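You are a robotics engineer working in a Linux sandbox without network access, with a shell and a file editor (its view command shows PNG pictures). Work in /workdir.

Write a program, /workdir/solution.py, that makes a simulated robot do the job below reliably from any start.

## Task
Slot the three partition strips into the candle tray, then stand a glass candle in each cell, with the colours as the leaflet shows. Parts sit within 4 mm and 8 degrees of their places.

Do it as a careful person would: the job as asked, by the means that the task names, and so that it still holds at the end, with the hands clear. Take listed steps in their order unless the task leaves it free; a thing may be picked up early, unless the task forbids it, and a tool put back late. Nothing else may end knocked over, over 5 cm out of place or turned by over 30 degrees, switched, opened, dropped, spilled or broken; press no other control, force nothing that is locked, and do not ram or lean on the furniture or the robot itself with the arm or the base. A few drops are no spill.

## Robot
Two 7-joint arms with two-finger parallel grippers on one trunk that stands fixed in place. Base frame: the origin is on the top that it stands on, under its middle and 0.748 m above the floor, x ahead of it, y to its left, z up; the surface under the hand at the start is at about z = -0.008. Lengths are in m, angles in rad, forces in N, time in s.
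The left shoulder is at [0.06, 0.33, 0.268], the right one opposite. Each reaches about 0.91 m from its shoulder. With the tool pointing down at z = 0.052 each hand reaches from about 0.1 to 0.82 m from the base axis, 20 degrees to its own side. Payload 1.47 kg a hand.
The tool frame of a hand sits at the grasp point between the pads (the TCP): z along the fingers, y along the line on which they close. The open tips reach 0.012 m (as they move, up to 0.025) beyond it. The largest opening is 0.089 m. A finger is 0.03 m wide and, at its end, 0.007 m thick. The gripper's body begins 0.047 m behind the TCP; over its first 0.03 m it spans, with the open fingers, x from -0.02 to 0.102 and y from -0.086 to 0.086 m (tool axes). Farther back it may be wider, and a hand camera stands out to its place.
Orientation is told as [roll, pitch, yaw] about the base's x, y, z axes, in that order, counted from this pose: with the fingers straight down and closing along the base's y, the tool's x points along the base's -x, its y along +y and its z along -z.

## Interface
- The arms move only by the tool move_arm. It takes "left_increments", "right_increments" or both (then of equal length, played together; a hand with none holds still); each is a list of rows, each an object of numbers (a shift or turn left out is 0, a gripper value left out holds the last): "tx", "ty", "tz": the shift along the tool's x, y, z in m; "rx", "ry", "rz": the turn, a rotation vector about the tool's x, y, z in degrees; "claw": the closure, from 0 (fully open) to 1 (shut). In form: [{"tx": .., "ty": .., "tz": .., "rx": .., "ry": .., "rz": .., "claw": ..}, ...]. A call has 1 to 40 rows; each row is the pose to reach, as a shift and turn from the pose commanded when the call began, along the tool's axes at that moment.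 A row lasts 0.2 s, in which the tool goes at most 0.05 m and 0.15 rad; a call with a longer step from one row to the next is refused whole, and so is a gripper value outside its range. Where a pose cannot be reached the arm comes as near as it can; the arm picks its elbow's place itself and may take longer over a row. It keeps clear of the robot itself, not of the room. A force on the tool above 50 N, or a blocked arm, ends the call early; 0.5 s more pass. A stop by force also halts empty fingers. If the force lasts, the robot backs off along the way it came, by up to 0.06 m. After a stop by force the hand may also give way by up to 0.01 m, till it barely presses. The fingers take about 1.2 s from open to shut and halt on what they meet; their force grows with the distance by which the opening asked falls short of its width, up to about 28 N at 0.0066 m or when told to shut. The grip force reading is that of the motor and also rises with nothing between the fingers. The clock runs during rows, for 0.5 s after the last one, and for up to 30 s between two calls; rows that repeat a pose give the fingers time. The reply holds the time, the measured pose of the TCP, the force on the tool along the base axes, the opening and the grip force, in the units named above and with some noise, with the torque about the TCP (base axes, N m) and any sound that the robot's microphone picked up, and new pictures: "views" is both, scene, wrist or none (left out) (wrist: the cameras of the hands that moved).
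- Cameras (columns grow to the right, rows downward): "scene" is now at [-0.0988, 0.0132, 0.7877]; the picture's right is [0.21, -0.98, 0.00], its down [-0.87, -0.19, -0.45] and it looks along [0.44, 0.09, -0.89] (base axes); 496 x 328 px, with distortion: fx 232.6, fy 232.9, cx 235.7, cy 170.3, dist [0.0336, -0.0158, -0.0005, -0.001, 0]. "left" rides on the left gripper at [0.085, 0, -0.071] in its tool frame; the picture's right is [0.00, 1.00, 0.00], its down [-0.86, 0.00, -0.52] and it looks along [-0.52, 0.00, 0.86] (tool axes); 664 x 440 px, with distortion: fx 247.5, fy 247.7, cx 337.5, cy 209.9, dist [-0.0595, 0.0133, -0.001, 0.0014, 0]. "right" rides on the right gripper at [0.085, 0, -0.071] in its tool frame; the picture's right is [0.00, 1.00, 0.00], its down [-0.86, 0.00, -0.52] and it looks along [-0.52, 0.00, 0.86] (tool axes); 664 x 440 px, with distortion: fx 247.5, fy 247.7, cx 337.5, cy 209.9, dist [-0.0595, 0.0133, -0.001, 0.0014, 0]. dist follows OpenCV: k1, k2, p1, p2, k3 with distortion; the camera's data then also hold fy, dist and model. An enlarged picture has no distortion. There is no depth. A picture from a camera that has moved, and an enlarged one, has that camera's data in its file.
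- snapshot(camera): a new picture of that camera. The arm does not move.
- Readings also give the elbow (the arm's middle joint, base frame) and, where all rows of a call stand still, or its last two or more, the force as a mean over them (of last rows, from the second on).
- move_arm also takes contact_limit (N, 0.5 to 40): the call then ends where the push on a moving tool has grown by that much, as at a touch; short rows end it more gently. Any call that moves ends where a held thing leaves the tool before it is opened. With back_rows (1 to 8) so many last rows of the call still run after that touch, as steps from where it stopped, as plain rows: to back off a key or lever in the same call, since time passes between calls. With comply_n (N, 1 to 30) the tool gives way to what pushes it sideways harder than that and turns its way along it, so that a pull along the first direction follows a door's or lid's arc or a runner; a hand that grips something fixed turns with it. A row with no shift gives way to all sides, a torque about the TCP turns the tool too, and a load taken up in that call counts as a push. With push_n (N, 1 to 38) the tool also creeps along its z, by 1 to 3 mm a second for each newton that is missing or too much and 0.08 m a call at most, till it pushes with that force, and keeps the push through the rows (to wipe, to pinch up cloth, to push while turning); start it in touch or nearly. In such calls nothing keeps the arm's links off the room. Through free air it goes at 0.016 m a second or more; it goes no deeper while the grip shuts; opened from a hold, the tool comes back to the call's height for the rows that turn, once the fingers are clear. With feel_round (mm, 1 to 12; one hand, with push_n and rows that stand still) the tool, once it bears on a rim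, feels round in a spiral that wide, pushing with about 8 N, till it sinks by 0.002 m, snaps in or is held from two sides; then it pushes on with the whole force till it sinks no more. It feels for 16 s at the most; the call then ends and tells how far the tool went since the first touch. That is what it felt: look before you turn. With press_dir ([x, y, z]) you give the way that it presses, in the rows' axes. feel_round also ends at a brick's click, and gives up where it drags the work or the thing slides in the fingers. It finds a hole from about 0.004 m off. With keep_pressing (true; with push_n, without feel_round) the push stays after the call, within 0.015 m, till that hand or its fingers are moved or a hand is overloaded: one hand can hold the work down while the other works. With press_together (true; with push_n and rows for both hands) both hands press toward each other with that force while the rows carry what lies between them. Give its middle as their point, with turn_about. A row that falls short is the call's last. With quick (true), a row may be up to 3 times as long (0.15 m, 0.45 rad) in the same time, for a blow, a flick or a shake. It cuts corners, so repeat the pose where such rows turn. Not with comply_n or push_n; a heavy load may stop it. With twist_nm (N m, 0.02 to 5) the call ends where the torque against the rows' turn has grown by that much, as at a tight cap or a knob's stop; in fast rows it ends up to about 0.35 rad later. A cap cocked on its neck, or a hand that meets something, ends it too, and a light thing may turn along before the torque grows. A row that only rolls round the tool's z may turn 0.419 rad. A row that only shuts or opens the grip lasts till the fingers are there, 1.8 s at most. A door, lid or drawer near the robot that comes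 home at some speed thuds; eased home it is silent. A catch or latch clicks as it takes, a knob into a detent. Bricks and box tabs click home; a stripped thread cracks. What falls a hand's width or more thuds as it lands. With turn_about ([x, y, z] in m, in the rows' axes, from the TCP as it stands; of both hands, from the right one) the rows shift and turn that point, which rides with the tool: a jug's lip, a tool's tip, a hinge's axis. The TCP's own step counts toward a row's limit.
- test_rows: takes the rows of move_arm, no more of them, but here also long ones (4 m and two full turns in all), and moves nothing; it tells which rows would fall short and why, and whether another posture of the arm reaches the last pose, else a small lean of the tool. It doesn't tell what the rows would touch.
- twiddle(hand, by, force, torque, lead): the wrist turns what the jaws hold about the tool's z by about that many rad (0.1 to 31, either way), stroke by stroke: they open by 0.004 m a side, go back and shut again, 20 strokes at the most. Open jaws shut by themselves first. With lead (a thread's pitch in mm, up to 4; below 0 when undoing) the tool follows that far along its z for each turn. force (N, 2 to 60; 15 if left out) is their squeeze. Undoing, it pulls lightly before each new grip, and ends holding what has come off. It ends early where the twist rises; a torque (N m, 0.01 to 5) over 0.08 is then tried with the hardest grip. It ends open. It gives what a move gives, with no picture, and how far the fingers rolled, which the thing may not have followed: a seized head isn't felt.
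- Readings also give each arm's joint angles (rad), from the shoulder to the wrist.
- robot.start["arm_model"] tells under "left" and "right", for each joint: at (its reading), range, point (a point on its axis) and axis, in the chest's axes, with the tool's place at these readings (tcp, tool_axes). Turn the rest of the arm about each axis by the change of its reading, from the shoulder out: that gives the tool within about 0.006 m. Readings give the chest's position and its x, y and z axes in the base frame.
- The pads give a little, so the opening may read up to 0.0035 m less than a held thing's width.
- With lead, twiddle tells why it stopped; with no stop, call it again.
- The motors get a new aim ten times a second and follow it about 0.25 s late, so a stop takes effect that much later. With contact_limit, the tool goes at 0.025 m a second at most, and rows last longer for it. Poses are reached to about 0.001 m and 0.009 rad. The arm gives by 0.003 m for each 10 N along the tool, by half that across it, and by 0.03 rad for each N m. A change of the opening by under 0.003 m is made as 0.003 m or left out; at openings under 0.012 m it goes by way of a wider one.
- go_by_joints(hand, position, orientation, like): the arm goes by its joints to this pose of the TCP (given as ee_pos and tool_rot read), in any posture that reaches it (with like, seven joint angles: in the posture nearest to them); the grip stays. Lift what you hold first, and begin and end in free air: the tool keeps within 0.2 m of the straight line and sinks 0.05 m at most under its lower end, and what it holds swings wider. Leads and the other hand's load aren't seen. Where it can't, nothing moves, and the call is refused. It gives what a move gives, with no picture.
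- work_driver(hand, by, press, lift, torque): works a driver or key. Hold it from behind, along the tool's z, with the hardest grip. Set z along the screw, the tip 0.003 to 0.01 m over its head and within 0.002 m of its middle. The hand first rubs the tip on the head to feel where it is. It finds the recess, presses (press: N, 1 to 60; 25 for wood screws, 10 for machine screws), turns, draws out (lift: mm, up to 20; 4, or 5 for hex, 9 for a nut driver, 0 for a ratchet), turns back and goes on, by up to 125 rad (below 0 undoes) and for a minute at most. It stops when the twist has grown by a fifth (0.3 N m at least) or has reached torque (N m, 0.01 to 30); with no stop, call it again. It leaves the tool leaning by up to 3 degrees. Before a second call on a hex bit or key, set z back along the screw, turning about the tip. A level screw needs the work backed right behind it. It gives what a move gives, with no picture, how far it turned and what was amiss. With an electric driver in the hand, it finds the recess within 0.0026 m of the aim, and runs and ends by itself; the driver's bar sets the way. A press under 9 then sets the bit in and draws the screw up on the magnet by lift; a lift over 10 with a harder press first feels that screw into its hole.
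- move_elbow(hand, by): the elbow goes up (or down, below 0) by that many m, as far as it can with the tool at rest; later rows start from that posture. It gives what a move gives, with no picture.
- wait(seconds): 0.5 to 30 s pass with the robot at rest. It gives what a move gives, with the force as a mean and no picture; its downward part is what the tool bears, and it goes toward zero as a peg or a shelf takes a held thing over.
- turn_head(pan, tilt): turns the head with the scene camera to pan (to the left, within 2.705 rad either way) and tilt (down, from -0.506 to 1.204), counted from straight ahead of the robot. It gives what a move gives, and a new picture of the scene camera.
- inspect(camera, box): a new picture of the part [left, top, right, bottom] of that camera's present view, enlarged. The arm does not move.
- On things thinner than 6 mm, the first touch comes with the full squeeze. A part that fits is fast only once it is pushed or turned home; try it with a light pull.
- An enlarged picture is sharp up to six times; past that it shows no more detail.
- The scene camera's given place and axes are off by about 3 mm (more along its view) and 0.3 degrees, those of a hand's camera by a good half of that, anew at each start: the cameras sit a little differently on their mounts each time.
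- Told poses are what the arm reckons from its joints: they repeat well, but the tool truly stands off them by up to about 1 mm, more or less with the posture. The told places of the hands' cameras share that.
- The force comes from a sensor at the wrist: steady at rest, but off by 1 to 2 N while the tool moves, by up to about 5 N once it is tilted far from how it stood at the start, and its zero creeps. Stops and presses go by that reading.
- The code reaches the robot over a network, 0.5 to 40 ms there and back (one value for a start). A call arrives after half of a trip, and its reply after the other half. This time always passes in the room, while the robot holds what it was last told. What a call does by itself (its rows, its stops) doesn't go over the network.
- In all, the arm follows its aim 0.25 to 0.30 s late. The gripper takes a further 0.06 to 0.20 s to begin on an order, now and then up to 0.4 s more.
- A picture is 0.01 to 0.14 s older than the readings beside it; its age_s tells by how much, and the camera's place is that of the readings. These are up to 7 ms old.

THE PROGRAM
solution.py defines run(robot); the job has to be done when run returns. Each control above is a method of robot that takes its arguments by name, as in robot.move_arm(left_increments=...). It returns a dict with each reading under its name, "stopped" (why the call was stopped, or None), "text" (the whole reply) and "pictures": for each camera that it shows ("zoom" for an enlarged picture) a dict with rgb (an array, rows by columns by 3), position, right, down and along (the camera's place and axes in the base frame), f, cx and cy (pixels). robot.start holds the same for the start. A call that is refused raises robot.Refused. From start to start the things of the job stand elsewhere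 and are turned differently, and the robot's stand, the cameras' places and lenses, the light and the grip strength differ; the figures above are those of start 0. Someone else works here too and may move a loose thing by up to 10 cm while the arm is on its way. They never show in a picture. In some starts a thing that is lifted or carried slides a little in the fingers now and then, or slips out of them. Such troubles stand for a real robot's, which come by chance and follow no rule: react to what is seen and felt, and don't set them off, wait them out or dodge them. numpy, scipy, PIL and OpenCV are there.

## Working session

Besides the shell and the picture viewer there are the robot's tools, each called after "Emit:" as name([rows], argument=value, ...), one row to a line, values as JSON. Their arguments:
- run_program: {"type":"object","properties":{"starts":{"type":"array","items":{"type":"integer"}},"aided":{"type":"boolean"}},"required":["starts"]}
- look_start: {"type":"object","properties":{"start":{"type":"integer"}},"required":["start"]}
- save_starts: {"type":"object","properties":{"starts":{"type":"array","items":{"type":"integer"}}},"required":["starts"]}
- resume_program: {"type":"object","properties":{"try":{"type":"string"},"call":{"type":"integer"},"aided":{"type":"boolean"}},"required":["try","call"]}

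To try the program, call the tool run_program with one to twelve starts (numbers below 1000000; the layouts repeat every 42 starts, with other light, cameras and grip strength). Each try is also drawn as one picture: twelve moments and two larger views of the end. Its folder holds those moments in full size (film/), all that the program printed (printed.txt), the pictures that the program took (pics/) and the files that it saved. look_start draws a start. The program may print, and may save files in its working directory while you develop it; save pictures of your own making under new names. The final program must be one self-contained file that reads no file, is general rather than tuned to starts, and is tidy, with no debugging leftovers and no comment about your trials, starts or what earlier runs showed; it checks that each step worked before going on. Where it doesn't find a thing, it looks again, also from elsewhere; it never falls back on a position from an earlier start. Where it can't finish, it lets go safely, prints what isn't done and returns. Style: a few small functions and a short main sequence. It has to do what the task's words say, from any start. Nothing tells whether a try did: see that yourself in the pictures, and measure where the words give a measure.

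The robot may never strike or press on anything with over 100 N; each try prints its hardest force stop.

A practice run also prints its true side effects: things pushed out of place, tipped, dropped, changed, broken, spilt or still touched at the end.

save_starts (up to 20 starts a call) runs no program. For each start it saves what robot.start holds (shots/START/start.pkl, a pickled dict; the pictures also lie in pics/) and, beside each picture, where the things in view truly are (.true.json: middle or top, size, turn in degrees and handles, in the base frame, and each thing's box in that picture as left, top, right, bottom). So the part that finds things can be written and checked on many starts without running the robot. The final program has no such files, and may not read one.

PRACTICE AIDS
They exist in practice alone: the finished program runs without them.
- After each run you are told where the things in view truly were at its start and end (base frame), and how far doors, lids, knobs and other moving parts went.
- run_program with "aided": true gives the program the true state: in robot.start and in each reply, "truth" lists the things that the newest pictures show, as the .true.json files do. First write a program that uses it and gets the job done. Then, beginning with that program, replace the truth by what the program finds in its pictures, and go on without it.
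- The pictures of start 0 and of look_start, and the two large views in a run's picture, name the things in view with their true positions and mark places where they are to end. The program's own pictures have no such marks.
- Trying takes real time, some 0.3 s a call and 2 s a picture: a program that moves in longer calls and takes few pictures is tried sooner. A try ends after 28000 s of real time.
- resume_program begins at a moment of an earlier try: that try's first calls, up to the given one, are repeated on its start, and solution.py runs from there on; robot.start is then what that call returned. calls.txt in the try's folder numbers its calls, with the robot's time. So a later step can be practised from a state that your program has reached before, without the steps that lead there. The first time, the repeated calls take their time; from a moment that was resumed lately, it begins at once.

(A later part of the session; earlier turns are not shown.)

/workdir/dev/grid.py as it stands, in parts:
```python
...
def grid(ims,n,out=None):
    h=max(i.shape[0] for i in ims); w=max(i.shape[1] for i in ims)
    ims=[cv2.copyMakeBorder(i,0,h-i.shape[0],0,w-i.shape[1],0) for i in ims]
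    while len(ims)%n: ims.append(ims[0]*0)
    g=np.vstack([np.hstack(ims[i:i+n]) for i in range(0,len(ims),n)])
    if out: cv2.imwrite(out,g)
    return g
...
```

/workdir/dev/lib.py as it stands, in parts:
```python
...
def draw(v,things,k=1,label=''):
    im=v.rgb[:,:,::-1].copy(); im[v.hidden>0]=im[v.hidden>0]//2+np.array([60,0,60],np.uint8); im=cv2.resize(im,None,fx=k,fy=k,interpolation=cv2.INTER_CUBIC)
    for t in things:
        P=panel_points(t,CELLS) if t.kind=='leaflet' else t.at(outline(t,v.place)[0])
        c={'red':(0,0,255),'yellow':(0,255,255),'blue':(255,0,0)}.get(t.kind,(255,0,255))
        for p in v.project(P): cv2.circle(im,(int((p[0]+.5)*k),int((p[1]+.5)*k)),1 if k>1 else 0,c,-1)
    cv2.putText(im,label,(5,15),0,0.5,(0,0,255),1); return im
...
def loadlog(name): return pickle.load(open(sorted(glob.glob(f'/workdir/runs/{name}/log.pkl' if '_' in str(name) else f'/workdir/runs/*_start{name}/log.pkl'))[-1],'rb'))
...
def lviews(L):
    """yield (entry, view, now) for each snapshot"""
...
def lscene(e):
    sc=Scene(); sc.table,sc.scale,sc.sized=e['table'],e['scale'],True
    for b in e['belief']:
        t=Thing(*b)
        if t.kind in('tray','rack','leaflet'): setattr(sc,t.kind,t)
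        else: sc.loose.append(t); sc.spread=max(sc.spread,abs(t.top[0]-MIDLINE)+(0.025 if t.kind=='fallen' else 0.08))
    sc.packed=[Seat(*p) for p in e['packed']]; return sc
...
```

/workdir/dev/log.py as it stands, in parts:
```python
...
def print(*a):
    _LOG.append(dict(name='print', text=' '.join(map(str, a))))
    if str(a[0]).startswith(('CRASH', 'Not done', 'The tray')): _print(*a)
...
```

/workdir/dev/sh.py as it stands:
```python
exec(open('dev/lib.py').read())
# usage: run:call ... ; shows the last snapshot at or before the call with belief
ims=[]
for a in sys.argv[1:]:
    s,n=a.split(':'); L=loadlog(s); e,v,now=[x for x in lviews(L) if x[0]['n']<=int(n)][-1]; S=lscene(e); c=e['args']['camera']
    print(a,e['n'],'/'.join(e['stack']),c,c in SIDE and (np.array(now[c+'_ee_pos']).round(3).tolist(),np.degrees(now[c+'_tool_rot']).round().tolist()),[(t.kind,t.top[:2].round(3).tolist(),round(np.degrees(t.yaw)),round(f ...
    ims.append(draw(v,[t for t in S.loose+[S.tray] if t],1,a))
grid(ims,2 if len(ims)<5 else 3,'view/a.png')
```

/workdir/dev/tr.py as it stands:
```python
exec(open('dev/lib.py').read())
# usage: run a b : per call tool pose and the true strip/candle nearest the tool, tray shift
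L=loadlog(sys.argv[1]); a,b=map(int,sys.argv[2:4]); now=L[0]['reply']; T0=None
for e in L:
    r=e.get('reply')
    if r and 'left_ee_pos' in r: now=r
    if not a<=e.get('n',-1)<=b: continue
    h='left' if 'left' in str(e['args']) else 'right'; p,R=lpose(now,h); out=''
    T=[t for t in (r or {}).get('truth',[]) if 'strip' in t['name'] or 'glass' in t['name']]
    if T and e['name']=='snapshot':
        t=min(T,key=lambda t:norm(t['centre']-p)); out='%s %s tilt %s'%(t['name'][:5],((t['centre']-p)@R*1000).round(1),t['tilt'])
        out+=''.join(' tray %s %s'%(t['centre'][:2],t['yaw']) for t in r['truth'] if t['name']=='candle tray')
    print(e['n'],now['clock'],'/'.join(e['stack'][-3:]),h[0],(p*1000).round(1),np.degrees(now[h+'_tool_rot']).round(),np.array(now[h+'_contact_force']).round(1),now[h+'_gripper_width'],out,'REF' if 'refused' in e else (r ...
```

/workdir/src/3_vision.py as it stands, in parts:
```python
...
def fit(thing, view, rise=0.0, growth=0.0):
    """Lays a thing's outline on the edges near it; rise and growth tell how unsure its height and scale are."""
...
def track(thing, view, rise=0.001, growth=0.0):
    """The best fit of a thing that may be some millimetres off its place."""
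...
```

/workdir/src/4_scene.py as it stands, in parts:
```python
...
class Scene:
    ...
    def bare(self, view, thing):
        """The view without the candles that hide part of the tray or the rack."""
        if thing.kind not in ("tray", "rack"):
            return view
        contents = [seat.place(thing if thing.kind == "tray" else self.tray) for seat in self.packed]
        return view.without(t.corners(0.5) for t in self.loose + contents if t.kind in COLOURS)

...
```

Emit:
run_program(starts=[74,80,81,82,83,84,85,86,87,88,89,90])

```text
start 74: the program ran to its end; ended at 654 s after 448 calls; force stops 0; side effects: none; picture: runs/031_start74/film.png
truly, at the start (base frame, m): candle tray middle [0.211, 0.083, 0.019], turned 164.0 degrees; long partition strip middle [0.291, 0.283, 0.029], turned -93.0 degrees; short partition strip middle [0.21, 0.288, 0.029], turned -93.0 degrees; short partition strip middle [0.25, 0.286, 0.029], turned -93.0 degrees; glass candle middle [0.187, -0.2, 0.034], turned -155.0 degrees; glass candle middle [0.345, -0.08, 0.034], turned -32.0 degrees; glass candle middle [0.437, -0.242, 0.034], turned -16.0 degrees; glass candle middle [0.329, -0.219, 0.034], turned 42.0 degrees; glass candle middle [0.102, -0.202, 0.034], turned 37.0 degrees; glass candle middle [0.187, -0.113, 0.034], turned 176.0 degrees; partition strip carton middle [0.647, -0.474, 0.072], turned -89.0 degrees; leaflet middle [0.577, 0.088, 0.139], turned -80.0 degrees
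truly, at the end (base frame, m): candle tray middle [0.21, 0.083, 0.019], turned 164.0 degrees; long partition strip middle [0.209, 0.083, 0.027], turned 164.0 degrees; short partition strip middle [0.183, 0.091, 0.027], turned -106.0 degrees; short partition strip middle [0.237, 0.075, 0.027], turned -106.0 degrees; glass candle middle [0.164, 0.125, 0.038], turned 113.0 degrees; glass candle middle [0.202, 0.056, 0.038], turned -17.0 degrees; glass candle middle [0.272, 0.094, 0.038], turned -48.0 degrees; glass candle middle [0.148, 0.071, 0.038], turned 160.0 degrees; glass candle middle [0.218, 0.11, 0.038], turned 165.0 degrees; glass candle middle [0.257, 0.04, 0.038], turned -110.0 degrees; partition strip carton middle [0.647, -0.474, 0.072], turned -89.0 degrees
The tray is packed.
colours yrbybr table 0.0001 scale 1.0079 real 666 cpu 34

start 80: the program ran to its end; ended at 425 s after 280 calls; force stops 0; side effects: none; picture: runs/031_start80/film.png
truly, at the start (base frame, m): candle tray middle [0.354, 0.042, 0.015], turned -165.0 degrees; long partition strip middle [0.277, 0.25, 0.025], turned -87.0 degrees; short partition strip middle [0.196, 0.247, 0.025], turned -87.0 degrees; short partition strip middle [0.236, 0.249, 0.025], turned -87.0 degrees; glass candle middle [0.188, -0.077, 0.03], turned 29.0 degrees; glass candle middle [0.0, -0.097, 0.03], turned -81.0 degrees; glass candle middle [0.342, -0.235, 0.03], turned -53.0 degrees; glass candle middle [0.313, -0.117, 0.03], turned -175.0 degrees; glass candle middle [0.108, 0.045, 0.03], turned -46.0 degrees; glass candle middle [0.228, -0.359, 0.03], turned 70.0 degrees; leaflet middle [0.591, 0.004, 0.129], turned -89.0 degrees
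truly, at the end (base frame, m): candle tray middle [0.357, 0.042, 0.015], turned -165.0 degrees; long partition strip middle [0.358, 0.043, 0.023], turned -165.0 degrees; short partition strip middle [0.331, 0.035, 0.023], turned -75.0 degrees; short partition strip middle [0.384, 0.05, 0.023], turned -75.0 degrees; glass candle middle [0.296, 0.054, 0.034], turned 103.0 degrees; glass candle middle [0.365, 0.016, 0.034], turned 129.0 degrees; glass candle middle [0.311, 0.001, 0.034], turned -23.0 degrees; glass candle middle [0.404, 0.083, 0.034], turned -115.0 degrees; glass candle middle [0.35, 0.069, 0.034], turned -47.0 degrees; glass candle middle [0.419, 0.029, 0.034], turned 99.0 degrees; partition strip carton middle [0.711, -0.465, 0.066], turned -83.0 degrees
The tray is packed.
colours yrbybr table -0.0036 scale 1.0073 real 445 cpu 25

start 81: the program ran to its end; ended at 427 s after 281 calls; force stops 0; side effects: none; picture: runs/031_start81/film.png
truly, at the start (base frame, m): candle tray middle [0.293, -0.012, 0.017], turned -37.0 degrees; long partition strip middle [0.299, 0.267, 0.027], turned -90.0 degrees; short partition strip middle [0.219, 0.267, 0.027], turned -90.0 degrees; short partition strip middle [0.259, 0.267, 0.027], turned -90.0 degrees; glass candle middle [0.316, -0.167, 0.032], turned -82.0 degrees; glass candle middle [0.395, 0.164, 0.032], turned 1.0 degrees; glass candle middle [0.321, -0.297, 0.032], turned 115.0 degrees; glass candle middle [0.121, -0.212, 0.032], turned -117.0 degrees; glass candle middle [0.29, 0.134, 0.032], turned -7.0 degrees; glass candle middle [0.186, -0.294, 0.032], turned -80.0 degrees; leaflet middle [0.574, 0.057, 0.14], turned -94.0 degrees; partition strip carton middle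 [0.699, -0.468, 0.066], turned -86.0 degrees
truly, at the end (base frame, m): candle tray middle [0.293, -0.01, 0.017], turned -37.0 degrees; long partition strip middle [0.293, -0.01, 0.025], turned 143.0 degrees; short partition strip middle [0.315, -0.027, 0.025], turned -127.0 degrees; short partition strip middle [0.271, 0.006, 0.025], turned -127.0 degrees; glass candle middle [0.32, -0.065, 0.036], turned -59.0 degrees; glass candle middle [0.276, -0.032, 0.036], turned -67.0 degrees; glass candle middle [0.353, -0.021, 0.036], turned 108.0 degrees; glass candle middle [0.233, 0.0, 0.036], turned 161.0 degrees; glass candle middle [0.309, 0.012, 0.036], turned 1.0 degrees; glass candle middle [0.266, 0.044, 0.036], turned 3.0 degrees; partition strip carton middle [0.699, -0.468, 0.066], turned -86.0 degrees
The tray is packed.
colours yrbybr table -0.0018 scale 0.9856 real 459 cpu 24

start 82: the program ran to its end; ended at 501 s after 320 calls; force stops 0; side effects: none; picture: runs/031_start82/film.png
truly, at the start (base frame, m): candle tray middle [0.378, 0.01, 0.013], turned -156.0 degrees; long partition strip middle [0.334, 0.238, 0.023], turned -95.0 degrees; short partition strip middle [0.256, 0.244, 0.023], turned -95.0 degrees; short partition strip middle [0.295, 0.241, 0.023], turned -95.0 degrees; glass candle middle [0.151, -0.257, 0.028], turned 111.0 degrees; glass candle middle [0.191, -0.133, 0.028], turned 108.0 degrees; glass candle middle [0.049, -0.201, 0.028], turned -101.0 degrees; glass candle middle [0.386, -0.141, 0.028], turned -112.0 degrees; glass candle middle [0.245, -0.222, 0.028], turned 145.0 degrees; glass candle middle [0.133, -0.039, 0.028], turned 58.0 degrees; leaflet middle [0.617, 0.037, 0.118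], turned -94.0 degrees; partition strip carton middle [0.675, -0.526, 0.066], turned -91.0 degrees
truly, at the end (base frame, m): candle tray middle [0.38, 0.011, 0.013], turned -156.0 degrees; long partition strip middle [0.38, 0.011, 0.021], turned -156.0 degrees; short partition strip middle [0.404, 0.022, 0.021], turned -66.0 degrees; short partition strip middle [0.355, 0.0, 0.021], turned -66.0 degrees; glass candle middle [0.44, 0.009, 0.032], turned -135.0 degrees; glass candle middle [0.369, 0.035, 0.032], turned 163.0 degrees; glass candle middle [0.342, -0.035, 0.032], turned 43.0 degrees; glass candle middle [0.418, 0.058, 0.032], turned -118.0 degrees; glass candle middle [0.39, -0.014, 0.032], turned 154.0 degrees; glass candle middle [0.319, 0.014, 0.032], turned 97.0 degrees; partition strip carton middle [0.675, -0.526, 0.066], turned -91.0 degrees
The tray is packed.
colours yrbybr table -0.0049 scale 0.9714 real 511 cpu 24

start 83: the program ran to its end; ended at 486 s after 315 calls; force stops 0; side effects: none; picture: runs/031_start83/film.png
truly, at the start (base frame, m): candle tray middle [0.21, -0.012, 0.013], turned 170.0 degrees; long partition strip middle [0.305, 0.338, 0.023], turned -89.0 degrees; short partition strip middle [0.221, 0.336, 0.023], turned -89.0 degrees; short partition strip middle [0.263, 0.337, 0.023], turned -89.0 degrees; glass candle middle [0.29, -0.154, 0.029], turned 68.0 degrees; glass candle middle [0.158, 0.175, 0.029], turned -97.0 degrees; glass candle middle [0.051, -0.106, 0.029], turned -141.0 degrees; glass candle middle [0.379, 0.201, 0.029], turned -79.0 degrees; glass candle middle [0.385, 0.028, 0.029], turned 38.0 degrees; glass candle middle [0.442, -0.127, 0.029], turned -97.0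 degrees; leaflet middle [0.56, 0.161, 0.118], turned -82.0 degrees
truly, at the end (base frame, m): candle tray middle [0.211, -0.012, 0.013], turned 170.0 degrees; long partition strip middle [0.211, -0.012, 0.021], turned 170.0 degrees; short partition strip middle [0.182, -0.007, 0.021], turned -100.0 degrees; short partition strip middle [0.239, -0.017, 0.021], turned -100.0 degrees; glass candle middle [0.159, 0.027, 0.033], turned 72.0 degrees; glass candle middle [0.215, 0.017, 0.033], turned -48.0 degrees; glass candle middle [0.271, 0.006, 0.033], turned 13.0 degrees; glass candle middle [0.147, -0.03, 0.033], turned -90.0 degrees; glass candle middle [0.205, -0.04, 0.033], turned 43.0 degrees; glass candle middle [0.262, -0.05, 0.033], turned -122.0 degrees; partition strip carton middle [0.715, -0.391, 0.065], turned -85.0 degrees
The tray is packed.
colours yrbybr table -0.0068 scale 1.0406 real 498 cpu 25

start 84: the program ran to its end; ended at 554 s after 362 calls; force stops 0; side effects: none; picture: runs/031_start84/film.png
truly, at the start (base frame, m): candle tray middle [0.363, 0.043, 0.011], turned -18.0 degrees; long partition strip middle [0.284, 0.325, 0.021], turned -85.0 degrees; short partition strip middle [0.204, 0.318, 0.021], turned -85.0 degrees; short partition strip middle [0.244, 0.321, 0.021], turned -85.0 degrees; glass candle middle [0.378, -0.277, 0.026], turned 82.0 degrees; glass candle middle [0.181, 0.16, 0.026], turned -79.0 degrees; glass candle middle [0.291, -0.125, 0.026], turned 12.0 degrees; glass candle middle [0.288, -0.222, 0.026], turned 142.0 degrees; glass candle middle [0.485, -0.166, 0.026], turned 146.0 degrees; glass candle middle [0.193, -0.024, 0.026], turned 144.0 degrees; leaflet middle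 [0.603, 0.168, 0.128], turned -85.0 degrees; partition strip carton middle [0.75, -0.371, 0.066], turned -81.0 degrees
truly, at the end (base frame, m): candle tray middle [0.365, 0.044, 0.011], turned -17.0 degrees; long partition strip middle [0.365, 0.043, 0.019], turned 163.0 degrees; short partition strip middle [0.338, 0.052, 0.019], turned -107.0 degrees; short partition strip middle [0.391, 0.035, 0.019], turned -107.0 degrees; glass candle middle [0.32, 0.087, 0.03], turned -176.0 degrees; glass candle middle [0.356, 0.017, 0.03], turned -67.0 degrees; glass candle middle [0.303, 0.035, 0.03], turned -20.0 degrees; glass candle middle [0.426, 0.054, 0.03], turned -97.0 degrees; glass candle middle [0.373, 0.07, 0.03], turned 53.0 degrees; glass candle middle [0.41, 0.001, 0.03], turned -177.0 degrees; partition strip carton middle [0.75, -0.371, 0.066], turned -81.0 degrees
The tray is packed.
colours yrbybr table -0.0085 scale 1.0017 real 549 cpu 27

start 85: the program ran to its end; ended at 502 s after 328 calls; force stops 0; side effects: none; picture: runs/031_start85/film.png
truly, at the start (base frame, m): candle tray middle [0.213, 0.169, 0.014], turned -17.0 degrees; long partition strip middle [0.295, 0.394, 0.024], turned -92.0 degrees; short partition strip middle [0.255, 0.395, 0.024], turned -92.0 degrees; glass candle middle [0.142, -0.07, 0.029], turned -2.0 degrees; glass candle middle [0.229, -0.03, 0.029], turned -163.0 degrees; glass candle middle [0.335, -0.155, 0.029], turned 36.0 degrees; glass candle middle [0.097, -0.223, 0.029], turned -22.0 degrees; glass candle middle [0.315, 0.02, 0.029], turned 167.0 degrees; glass candle middle [0.375, 0.128, 0.029], turned -102.0 degrees; leaflet middle [0.59, 0.167, 0.126], turned -108.0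 degrees
truly, at the end (base frame, m): candle tray middle [0.213, 0.17, 0.014], turned -16.0 degrees; long partition strip middle [0.213, 0.171, 0.022], turned 164.0 degrees; short partition strip middle [0.186, 0.178, 0.022], turned -106.0 degrees; short partition strip middle [0.239, 0.163, 0.022], turned -106.0 degrees; glass candle middle [0.259, 0.127, 0.033], turned 41.0 degrees; glass candle middle [0.205, 0.143, 0.033], turned -150.0 degrees; glass candle middle [0.152, 0.16, 0.033], turned 19.0 degrees; glass candle middle [0.273, 0.18, 0.033], turned -69.0 degrees; glass candle middle [0.221, 0.197, 0.033], turned -180.0 degrees; glass candle middle [0.168, 0.214, 0.033], turned 150.0 degrees; partition strip carton middle [0.673, -0.353, 0.067], turned -88.0 degrees
The tray is packed.
colours yrbybr table -0.0049 scale 0.9970 real 516 cpu 27

start 86: the program ran to its end; ended at 456 s after 298 calls; force stops 0; side effects: none; picture: runs/031_start86/film.png
truly, at the start (base frame, m): candle tray middle [0.275, 0.057, 0.017], turned -84.0 degrees; long partition strip middle [0.288, 0.297, 0.027], turned -91.0 degrees; short partition strip middle [0.208, 0.299, 0.027], turned -91.0 degrees; short partition strip middle [0.248, 0.298, 0.027], turned -91.0 degrees; glass candle middle [0.397, 0.024, 0.032], turned 123.0 degrees; glass candle middle [0.151, -0.223, 0.032], turned -155.0 degrees; glass candle middle [0.299, -0.177, 0.032], turned -146.0 degrees; glass candle middle [0.127, -0.012, 0.032], turned 144.0 degrees; glass candle middle [0.15, -0.098, 0.032], turned 71.0 degrees; glass candle middle [0.371, 0.263, 0.032], turned -75.0 degrees; leaflet middle [0.563, 0.052, 0.132], turned -95.0 degrees; partition strip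 carton middle [0.669, -0.447, 0.065], turned -87.0 degrees
truly, at the end (base frame, m): candle tray middle [0.276, 0.058, 0.017], turned -84.0 degrees; long partition strip middle [0.276, 0.059, 0.025], turned -83.0 degrees; short partition strip middle [0.272, 0.086, 0.025], turned -174.0 degrees; short partition strip middle [0.279, 0.031, 0.025], turned -174.0 degrees; glass candle middle [0.255, 0.0, 0.036], turned 84.0 degrees; glass candle middle [0.304, 0.062, 0.036], turned -164.0 degrees; glass candle middle [0.31, 0.007, 0.036], turned -123.0 degrees; glass candle middle [0.242, 0.11, 0.036], turned 106.0 degrees; glass candle middle [0.249, 0.055, 0.036], turned 123.0 degrees; glass candle middle [0.297, 0.116, 0.036], turned 6.0 degrees; partition strip carton middle [0.669, -0.447, 0.065], turned -87.0 degrees
The tray is packed.
colours yrbybr table -0.0031 scale 0.9980 real 478 cpu 26

start 87: the program ran to its end; ended at 443 s after 302 calls; force stops 0; side effects: none; picture: runs/031_start87/film.png
truly, at the start (base frame, m): candle tray middle [0.265, 0.018, 0.016], turned -94.0 degrees; long partition strip middle [0.285, 0.217, 0.025], turned -88.0 degrees; short partition strip middle [0.21, 0.214, 0.025], turned -88.0 degrees; short partition strip middle [0.247, 0.216, 0.025], turned -88.0 degrees; glass candle middle [0.005, -0.101, 0.03], turned -3.0 degrees; glass candle middle [0.401, -0.105, 0.03], turned 113.0 degrees; glass candle middle [0.146, -0.226, 0.03], turned 81.0 degrees; glass candle middle [0.381, -0.19, 0.03], turned 41.0 degrees; glass candle middle [0.114, 0.091, 0.03], turned -108.0 degrees; glass candle middle [0.27, -0.144, 0.03], turned -165.0 degrees; leaflet middle [0.584, -0.045, 0.14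], turned -79.0 degrees
truly, at the end (base frame, m): candle tray middle [0.265, 0.025, 0.015], turned -94.0 degrees; long partition strip middle [0.265, 0.025, 0.023], turned -94.0 degrees; short partition strip middle [0.264, -0.001, 0.023], turned 176.0 degrees; short partition strip middle [0.267, 0.05, 0.023], turned 176.0 degrees; glass candle middle [0.294, 0.075, 0.033], turned 98.0 degrees; glass candle middle [0.239, 0.026, 0.033], turned 160.0 degrees; glass candle middle [0.289, -0.028, 0.033], turned -13.0 degrees; glass candle middle [0.243, 0.078, 0.033], turned 112.0 degrees; glass candle middle [0.291, 0.024, 0.033], turned -156.0 degrees; glass candle middle [0.237, -0.025, 0.033], turned -165.0 degrees; partition strip carton middle [0.719, -0.499, 0.07], turned -84.0 degrees
The tray is packed.
colours yrbybr table -0.0025 scale 0.9315 real 481 cpu 24

start 88: the program ran to its end; ended at 593 s after 391 calls; force stops 0; side effects: none; picture: runs/031_start88/film.png
truly, at the start (base frame, m): candle tray middle [0.261, 0.003, 0.017], turned -105.0 degrees; long partition strip middle [0.324, 0.209, 0.027], turned -94.0 degrees; short partition strip middle [0.247, 0.215, 0.027], turned -94.0 degrees; short partition strip middle [0.286, 0.212, 0.027], turned -94.0 degrees; glass candle middle [0.307, -0.161, 0.032], turned 24.0 degrees; glass candle middle [0.251, -0.239, 0.032], turned 38.0 degrees; glass candle middle [0.373, -0.228, 0.032], turned -6.0 degrees; glass candle middle [0.474, -0.285, 0.032], turned -127.0 degrees; glass candle middle [0.4, -0.132, 0.032], turned -21.0 degrees; glass candle middle [0.407, -0.04, 0.032], turned 73.0 degrees; leaflet middle [0.561, -0.026, 0.122], turned -90.0 degrees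; partition strip carton middle [0.672, -0.553, 0.066], turned -90.0 degrees
truly, at the end (base frame, m): candle tray middle [0.261, 0.003, 0.017], turned -105.0 degrees; long partition strip middle [0.261, 0.003, 0.025], turned -105.0 degrees; short partition strip middle [0.267, 0.029, 0.025], turned 165.0 degrees; short partition strip middle [0.254, -0.022, 0.025], turned -15.0 degrees; glass candle middle [0.3, 0.048, 0.036], turned 9.0 degrees; glass candle middle [0.287, -0.004, 0.036], turned -72.0 degrees; glass candle middle [0.249, 0.063, 0.036], turned 41.0 degrees; glass candle middle [0.273, -0.055, 0.036], turned 152.0 degrees; glass candle middle [0.236, 0.01, 0.036], turned -51.0 degrees; glass candle middle [0.223, -0.04, 0.036], turned 88.0 degrees; partition strip carton middle [0.672, -0.553, 0.066], turned -90.0 degrees
The tray is packed.
colours yrbybr table -0.0011 scale 0.9577 real 611 cpu 32

start 89: the program ran to its end; ended at 544 s after 365 calls; force stops 0; side effects: none; picture: runs/031_start89/film.png
truly, at the start (base frame, m): candle tray middle [0.277, -0.022, 0.019], turned -92.0 degrees; long partition strip middle [0.324, 0.199, 0.029], turned -92.0 degrees; short partition strip middle [0.238, 0.202, 0.029], turned -92.0 degrees; short partition strip middle [0.281, 0.201, 0.029], turned -92.0 degrees; glass candle middle [0.021, -0.197, 0.035], turned 76.0 degrees; glass candle middle [0.129, 0.03, 0.035], turned -88.0 degrees; glass candle middle [0.191, -0.254, 0.035], turned -74.0 degrees; glass candle middle [0.277, -0.287, 0.035], turned -144.0 degrees; glass candle middle [0.393, -0.096, 0.035], turned -110.0 degrees; glass candle middle [0.389, -0.317, 0.035], turned 40.0 degrees; leaflet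 middle [0.593, -0.153, 0.129], turned -98.0 degrees; partition strip carton middle [0.692, -0.551, 0.073], turned -88.0 degrees
truly, at the end (base frame, m): candle tray middle [0.277, -0.022, 0.019], turned -92.0 degrees; long partition strip middle [0.278, -0.022, 0.027], turned -92.0 degrees; short partition strip middle [0.276, -0.052, 0.027], turned 178.0 degrees; short partition strip middle [0.279, 0.007, 0.027], turned -2.0 degrees; glass candle middle [0.309, 0.035, 0.039], turned -1.0 degrees; glass candle middle [0.247, -0.021, 0.039], turned -70.0 degrees; glass candle middle [0.249, 0.038, 0.039], turned -68.0 degrees; glass candle middle [0.305, -0.082, 0.039], turned -86.0 degrees; glass candle middle [0.308, -0.023, 0.039], turned -82.0 degrees; glass candle middle [0.246, -0.081, 0.039], turned 143.0 degrees; partition strip carton middle [0.692, -0.551, 0.073], turned -88.0 degrees
The tray is packed.
colours yrbybr table -0.0030 scale 1.0674 real 541 cpu 25

start 90: the program ran to its end; ended at 410 s after 275 calls; force stops 0; side effects: none; picture: runs/031_start90/film.png
truly, at the start (base frame, m): candle tray middle [0.329, -0.11, 0.013], turned -8.0 degrees; long partition strip middle [0.294, 0.237, 0.023], turned -93.0 degrees; short partition strip middle [0.213, 0.24, 0.023], turned -93.0 degrees; short partition strip middle [0.253, 0.238, 0.023], turned -93.0 degrees; glass candle middle [0.179, -0.21, 0.028], turned 30.0 degrees; glass candle middle [0.138, 0.039, 0.028], turned 33.0 degrees; glass candle middle [0.271, -0.279, 0.028], turned 176.0 degrees; glass candle middle [0.106, -0.093, 0.028], turned 175.0 degrees; glass candle middle [0.184, -0.077, 0.028], turned 141.0 degrees; glass candle middle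 [0.073, -0.199, 0.028], turned 149.0 degrees; leaflet middle [0.566, 0.039, 0.127], turned -98.0 degrees; partition strip carton middle [0.659, -0.516, 0.068], turned -89.0 degrees
truly, at the end (base frame, m): candle tray middle [0.331, -0.11, 0.013], turned -8.0 degrees; long partition strip middle [0.332, -0.11, 0.021], turned -8.0 degrees; short partition strip middle [0.359, -0.114, 0.021], turned -98.0 degrees; short partition strip middle [0.304, -0.105, 0.021], turned -98.0 degrees; glass candle middle [0.382, -0.145, 0.032], turned 82.0 degrees; glass candle middle [0.336, -0.083, 0.032], turned -5.0 degrees; glass candle middle [0.39, -0.09, 0.032], turned 93.0 degrees; glass candle middle [0.272, -0.13, 0.032], turned -134.0 degrees; glass candle middle [0.327, -0.137, 0.032], turned 103.0 degrees; glass candle middle [0.28, -0.075, 0.032], turned -159.0 degrees; partition strip carton middle [0.659, -0.516, 0.068], turned -89.0 degrees
The tray is packed.
colours yrbybr table -0.0051 scale 1.0002 real 454 cpu 24
```

```bash
cd /workdir && cp -r src bak/src031 && python dev/rep.py $(ls runs | grep ^031) | grep -v REFUSED; df -h /workdir | tail -1
```

```text
== 031_start74 calls 448 dscale 0.00% dtable 0.0
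   175 >> short strip at (0.5, 0) the short strip isn't seen where it was
   313 6 pick/shift/line STOP SLIP [0.106, -0.1974, 0.1862]
== 031_start80 calls 280 dscale 0.00% dtable 0.0
== 031_start81 calls 281 dscale 0.00% dtable 0.0
   caught c85
== 031_start82 calls 320 dscale 0.00% dtable 0.0
== 031_start83 calls 315 dscale 0.00% dtable 0.0
   caught c105 c151
== 031_start84 calls 362 dscale 0.00% dtable 0.0
   109 1 pick/shift/line STOP SLIP [0.2452, 0.3213, 0.1495]
== 031_start85 calls 328 dscale 0.00% dtable 0.0
   188 >> red candle at (-1, 0.5) the red candle isn't seen where it was
== 031_start86 calls 298 dscale 0.00% dtable 0.0
== 031_start87 calls 302 dscale 0.00% dtable 0.0
   caught c57 c120 c124 c126 c130 c134 c138
== 031_start88 calls 391 dscale 0.00% dtable 0.0
   260 6 place/approach/visit STOP SLIP [0.2892, -0.1269, 0.1982]
   caught c110 c235
== 031_start89 calls 365 dscale 0.00% dtable 0.0
   227 >> blue candle at (1, 0.5) the blue candle isn't seen where it was
   caught c110
== 031_start90 calls 275 dscale 0.00% dtable 0.0
/dev/vda        252G   16G   66G  20% /
```

View /workdir/runs/031_start88/film.png

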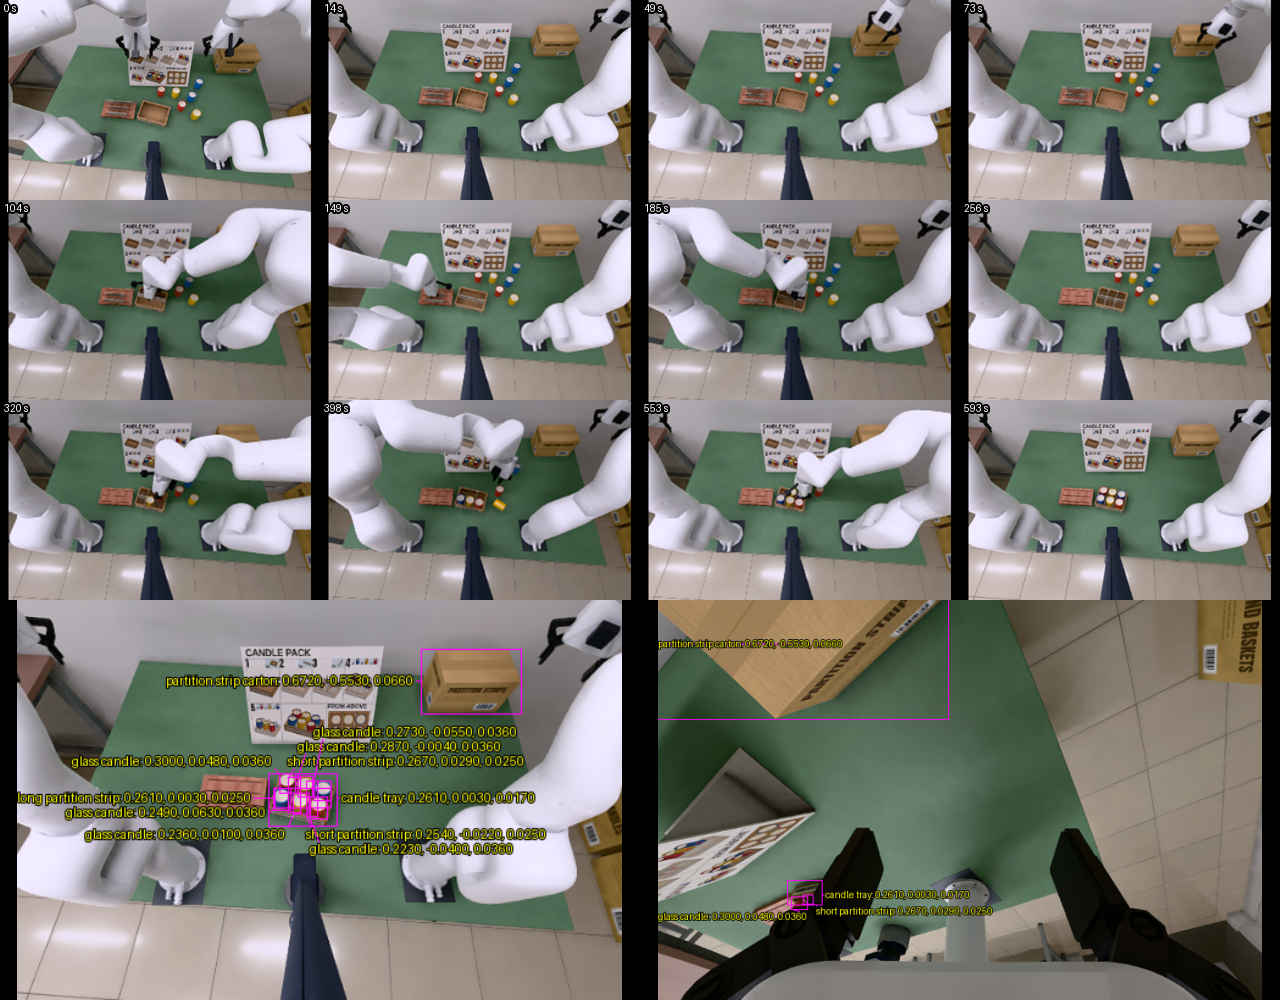

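```bash
cd /workdir && python dev/tr.py 031_start87 112 143; python dev/tr.py 031_start74 165 176;  python dev/sh.py 031_start74:171 031_start74:175 031_start87:106 031_start87:119
```

```text
112 160.3 pick/shift/line r [246.8 217.4 165. ] [  0.   0. -87.] [ 0.6 -0.6  0. ] 0.0028  
113 162.0 visit/travel/hop r [262.3 136.7 185. ] [  -3.   -1. -136.] [ 0.2 -0.3  0. ] 0.0028  
114 163.6 visit/travel/hop r [266.9  47.8 178.5] [ -0.  -0. 176.] [ 0.3 -0.4  0. ] 0.0028  
115 163.6 approach/visit/can_reach r [266.9  47.8 178.5] [ -0.  -0. 176.] [ 0.3 -0.4  0. ] 0.0028  
116 163.6 place/approach/look r [266.9  47.8 178.5] [ -0.  -0. 176.] [ 0.3 -0.4  0. ] 0.0028  
117 165.4 place/approach/line r [266.7  47.5 110.2] [ -0.  -0. 176.] [ 0.5 -0.5 -0.1] 0.0028  
118 165.4 place/approach/look r [266.7  47.5 110.2] [ -0.  -0. 176.] [ 0.5 -0.5 -0.1] 0.0028  
119 173.1 place/lower/line r [266.1  47.9  84.6] [ -0.  -0. 176.] [0.7 0.1 0.7] 0.0028  hand): the force on the tool change
120 174.1 lower/shift/line r [266.2  48.   84.4] [ -0.  -0. 176.] [ 0.4 -0.4  1.7] 0.0028  
121 175.0 lower/shift/line r [266.5  47.5  86.9] [ -0.  -0. 176.] [0.4 0.1 0. ] 0.0028  
122 175.9 place/lower/line r [267.7  47.7  86.7] [ -0.  -0. 176.] [0.4 0.2 0. ] 0.0028  
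123 177.8 place/lower/line r [267.7  48.3  83.6] [  0.   0. 176.] [ 0.3 -0.2  0.1] 0.0028  and): the force on the tool changed
124 178.8 lower/shift/line r [267.7  48.4  83.6] [ -0.   0. 176.] [ 0.2 -0.1  0. ] 0.0028  
125 179.7 place/lower/line r [267.7  48.3  83.5] [  0.   0. 176.] [ 0.2 -0.1  0.3] 0.0028  and): the force on the tool changed
126 180.6 lower/shift/line r [267.7  48.4  83.4] [  0.   0. 176.] [-0.2 -0.6  2.4] 0.0028  
127 181.6 lower/shift/line r [267.5  48.2  85.7] [  0.   0. 176.] [ 0.4 -0.2 -0.1] 0.0028  
128 182.5 place/lower/line r [266.2  49.2  85.5] [  0.   0. 176.] [ 0.5 -0.7  0.1] 0.0028  
129 184.1 place/lower/line r [266.5  49.1  84.6] [  0.   0. 176.] [ 0.7 -0.2  1. ] 0.0028  and): the force on the tool changed
130 185.0 lower/shift/line r [266.5  49.2  84.3] [  0.  -0. 176.] [ 0.6 -0.6  2.4] 0.0028  
131 185.9 lower/shift/line r [266.3  49.   86.4] [  0.   0. 176.] [ 0.4 -0.4  0.2] 0.0028  
132 186.8 place/lower/line r [267.3  49.1  86.2] [ -0.   0. 176.] [ 0.6 -0.6  0. ] 0.0028  
133 188.8 place/lower/line r [268.1  49.5  84. ] [  0.   0. 176.] [ 0.2 -0.9  0.2] 0.0028  and): the force on the tool changed
134 189.7 lower/shift/line r [268.2  49.6  83.9] [  0.   0. 176.] [ 0.1 -1.3  2. ] 0.0028  
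135 190.6 lower/shift/line r [267.8  48.8  86. ] [  0.   0. 176.] [ 0.7 -0.4 -0.2] 0.0028  
136 191.5 place/lower/line r [266.9  48.7  86. ] [  0.   0. 176.] [ 0.7 -0.2 -0.3] 0.0028  
137 193.0 place/lower/line r [266.7  48.7  84.9] [  0.   0. 176.] [ 0.7 -0.2  0.4] 0.0028  and): the force on the tool changed
138 193.9 lower/shift/line r [266.7  48.8  84.5] [  0.  -0. 176.] [ 0.7 -0.5  1.9] 0.0028  
139 194.8 lower/shift/line r [266.7  48.7  86.5] [  0.   0. 176.] [ 0.4 -0.3 -0.6] 0.0028  
140 195.8 place/lower/line r [268.9  48.9  86.6] [  0.  -1. 176.] [ 0.7 -0.2  0.1] 0.0028  
141 201.7 place/lower/line r [269.2  49.   69. ] [  0.  -0. 176.] [ 0.5 -0.6  0.7] 0.0028  hand): the force on the tool change
142 202.6 place/let_go/jaws r [268.3  49.   69.5] [  0.  -0. 176.] [0.4 0.  1.7] 0.0128  
143 204.7 rise/shift/line r [268.5  49.  159.2] [  0.  -0. 176.] [ 0.1 -0.3 -0.2] 0.0128  
165 228.6 is_seated/press_home/line r [238.9  74.   99.3] [  -0.   -0. -106.] [-0.3 -0.2 -0.2] 0.0  
166 233.4 is_seated/press_home/line r [238.8  75.   74.7] [  -0.   -0. -106.] [-0.7 -0.1  1.2] 0.0  hand): the force on the tool change
167 235.0 is_seated/press_home/line r [237.5  74.2 159.5] [  -0.   -0. -106.] [-0.4  0.2 -0.4] 0.0  
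168 236.5 visit/travel/hop r [253.5 191.5 185.3] [  5.  -1. -91.] [-0.5  0.1  0. ] 0.0  
169 237.8 visit/travel/hop r [249.9 286.8 170.8] [  0.  -0. -78.] [-0.3  0.2  0. ] 0.0  
170 237.8 hover_over/visit/can_reach r [249.9 286.8 170.8] [  0.  -0. -78.] [-0.3  0.2  0. ] 0.0  
171 239.8 look_in_rack/look/jaws r [249.8 286.6 170.6] [  0.  -0. -78.] [-0.3  0.   0. ] 0.0889  
172 239.8 find_parts/look_in_rack/look r [249.8 286.6 170.6] [  0.  -0. -78.] [-0.3  0.   0. ] 0.0889  
173 242.2 visit/travel/hop r [292.6 266.6 171.6] [ -0.   0. -93.] [-0.5  0.4  0.1] 0.0889  
174 242.2 approach/visit/can_reach r [292.6 266.6 171.6] [ -0.   0. -93.] [-0.5  0.4  0.1] 0.0889  
175 242.2 pick/approach/look r [292.6 266.6 171.6] [ -0.   0. -93.] [-0.5  0.4  0.1] 0.0889  
176 244.7 park/travel/hop r [481.1 110.3 263.9] [  17.    1. -120.] [-0.7 -0.1 -0.2] 0.0889  
031_start74:171 163 is_seated/look right ([0.238, 0.075, 0.159], [-0.0, -0.0, -106.0]) [('short', [0.21, 0.288], 87, 0.0)]
031_start74:175 175 pick/approach/look right ([0.293, 0.267, 0.172], [-0.0, 0.0, -93.0]) [('short', [0.21, 0.288], 87, 0.4), ('short', [0.293, 0.266], 87, -0.15)]
031_start87:106 105 pick/approach/look right ([0.247, 0.216, 0.165], [0.0, 0.0, -87.0]) [('short', [0.247, 0.217], 92, 0.4)]
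031_start87:119 118 place/approach/look right ([0.267, 0.048, 0.11], [-0.0, -0.0, 176.0]) []
```

View /workdir/view/a.png

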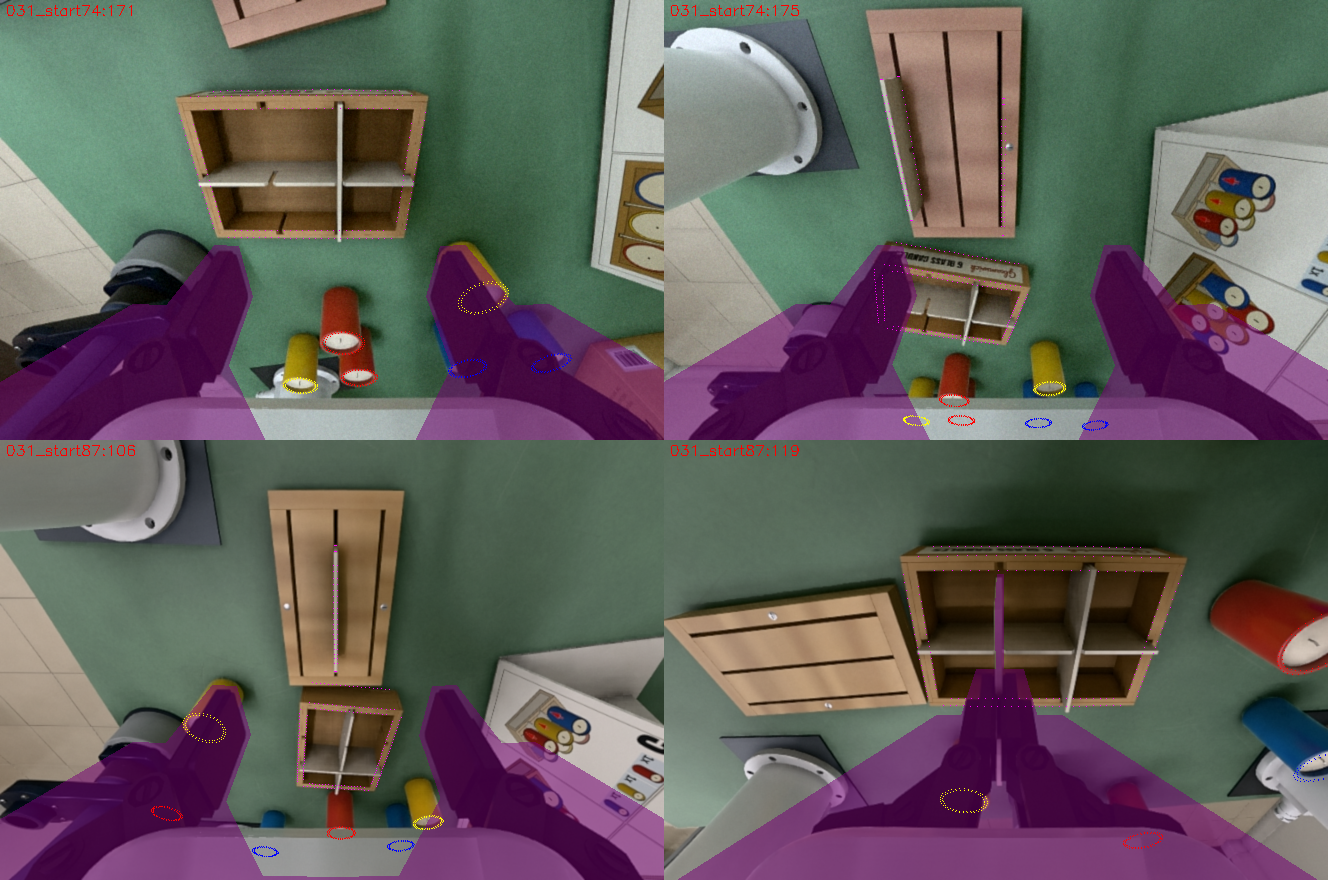

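```bash
cd /workdir && cat > dev/t47.py <<'E'
exec(open('dev/lib.py').read())
L=loadlog('031_start87'); ims=[]
for e,v,now in lviews(L):
    if ('place' in e['stack'] or 'is_seated' in e['stack']) and e['n']<180:
        S=lscene(e); t=S.tray; f=fit(t,S.bare(v,t),0.001); g=track(t,S.bare(v,t))
        nxt=lscene([x for x in L if x.get('n')==e['n']+1][0]).tray
        print(e['n'],e['stack'][0],t.top*1000,f.thing.top*1000,round(f.score,2),g.thing.top*1000,round(g.score,2),nxt.top*1000,np.degrees(nxt.yaw).round(2))
        if e['n'] in(116,118): ims.append(draw(v,[f.thing],3,str(e['n']))[250:900,500:1650])
grid(ims,1,'view/a.png')
E
python dev/t47.py
```

```text
53 place [265.5   18.87  33.13] [264.27  18.4   33.29] 0.32 [264.27  18.4   33.29] 0.32 [264.27  18.4   33.13] 86.0
55 place [264.27  18.4   33.13] [264.53  18.21  33.31] 0.27 [264.53  18.21  33.31] 0.27 [264.27  18.4   33.13] 86.0
62 is_seated [264.27  18.4   33.13] [264.74  18.66  33.33] 0.38 [264.74  18.66  33.33] 0.38 [264.74  18.66  33.13] 86.1
85 place [264.74  18.66  33.13] [265.08  19.62  33.3 ] 0.35 [265.08  19.62  33.3 ] 0.35 [265.07  19.6   33.13] 86.15
87 place [265.07  19.6   33.13] [265.12  19.14  33.2 ] 0.31 [265.12  19.14  33.2 ] 0.31 [265.07  19.6   33.13] 86.15
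93 is_seated [265.07  19.6   33.13] [264.9   22.08  33.51] 0.35 [264.9   22.08  33.51] 0.35 [264.9   22.08  33.13] 86.22
116 place [264.9   22.08  33.13] [264.83  21.99  33.3 ] 0.36 [264.83  21.99  33.3 ] 0.36 [264.82  21.99  33.13] 86.24
118 place [264.82  21.99  33.13] [264.96  21.96  33.13] 0.3 [264.96  21.96  33.13] 0.3 [264.82  21.99  33.13] 86.24
145 is_seated [264.82  21.99  33.13] [265.22  25.32  33.09] 0.35 [265.22  25.32  33.09] 0.35 [265.21  25.31  33.13] 86.37
163 place [265.21  25.31  33.13] [264.93  25.17  33.45] 0.24 [264.93  25.17  33.45] 0.24 [264.93  25.17  33.13] 86.3
165 place [264.93  25.17  33.13] [265.25  24.96  33.15] 0.2 [265.25  24.96  33.15] 0.2 [264.93  25.17  33.13] 86.3
170 is_seated [264.93  25.17  33.13] [265.23  25.02  33.13] 0.31 [265.23  25.02  33.13] 0.31 [265.23  25.02  33.13] 86.29
```

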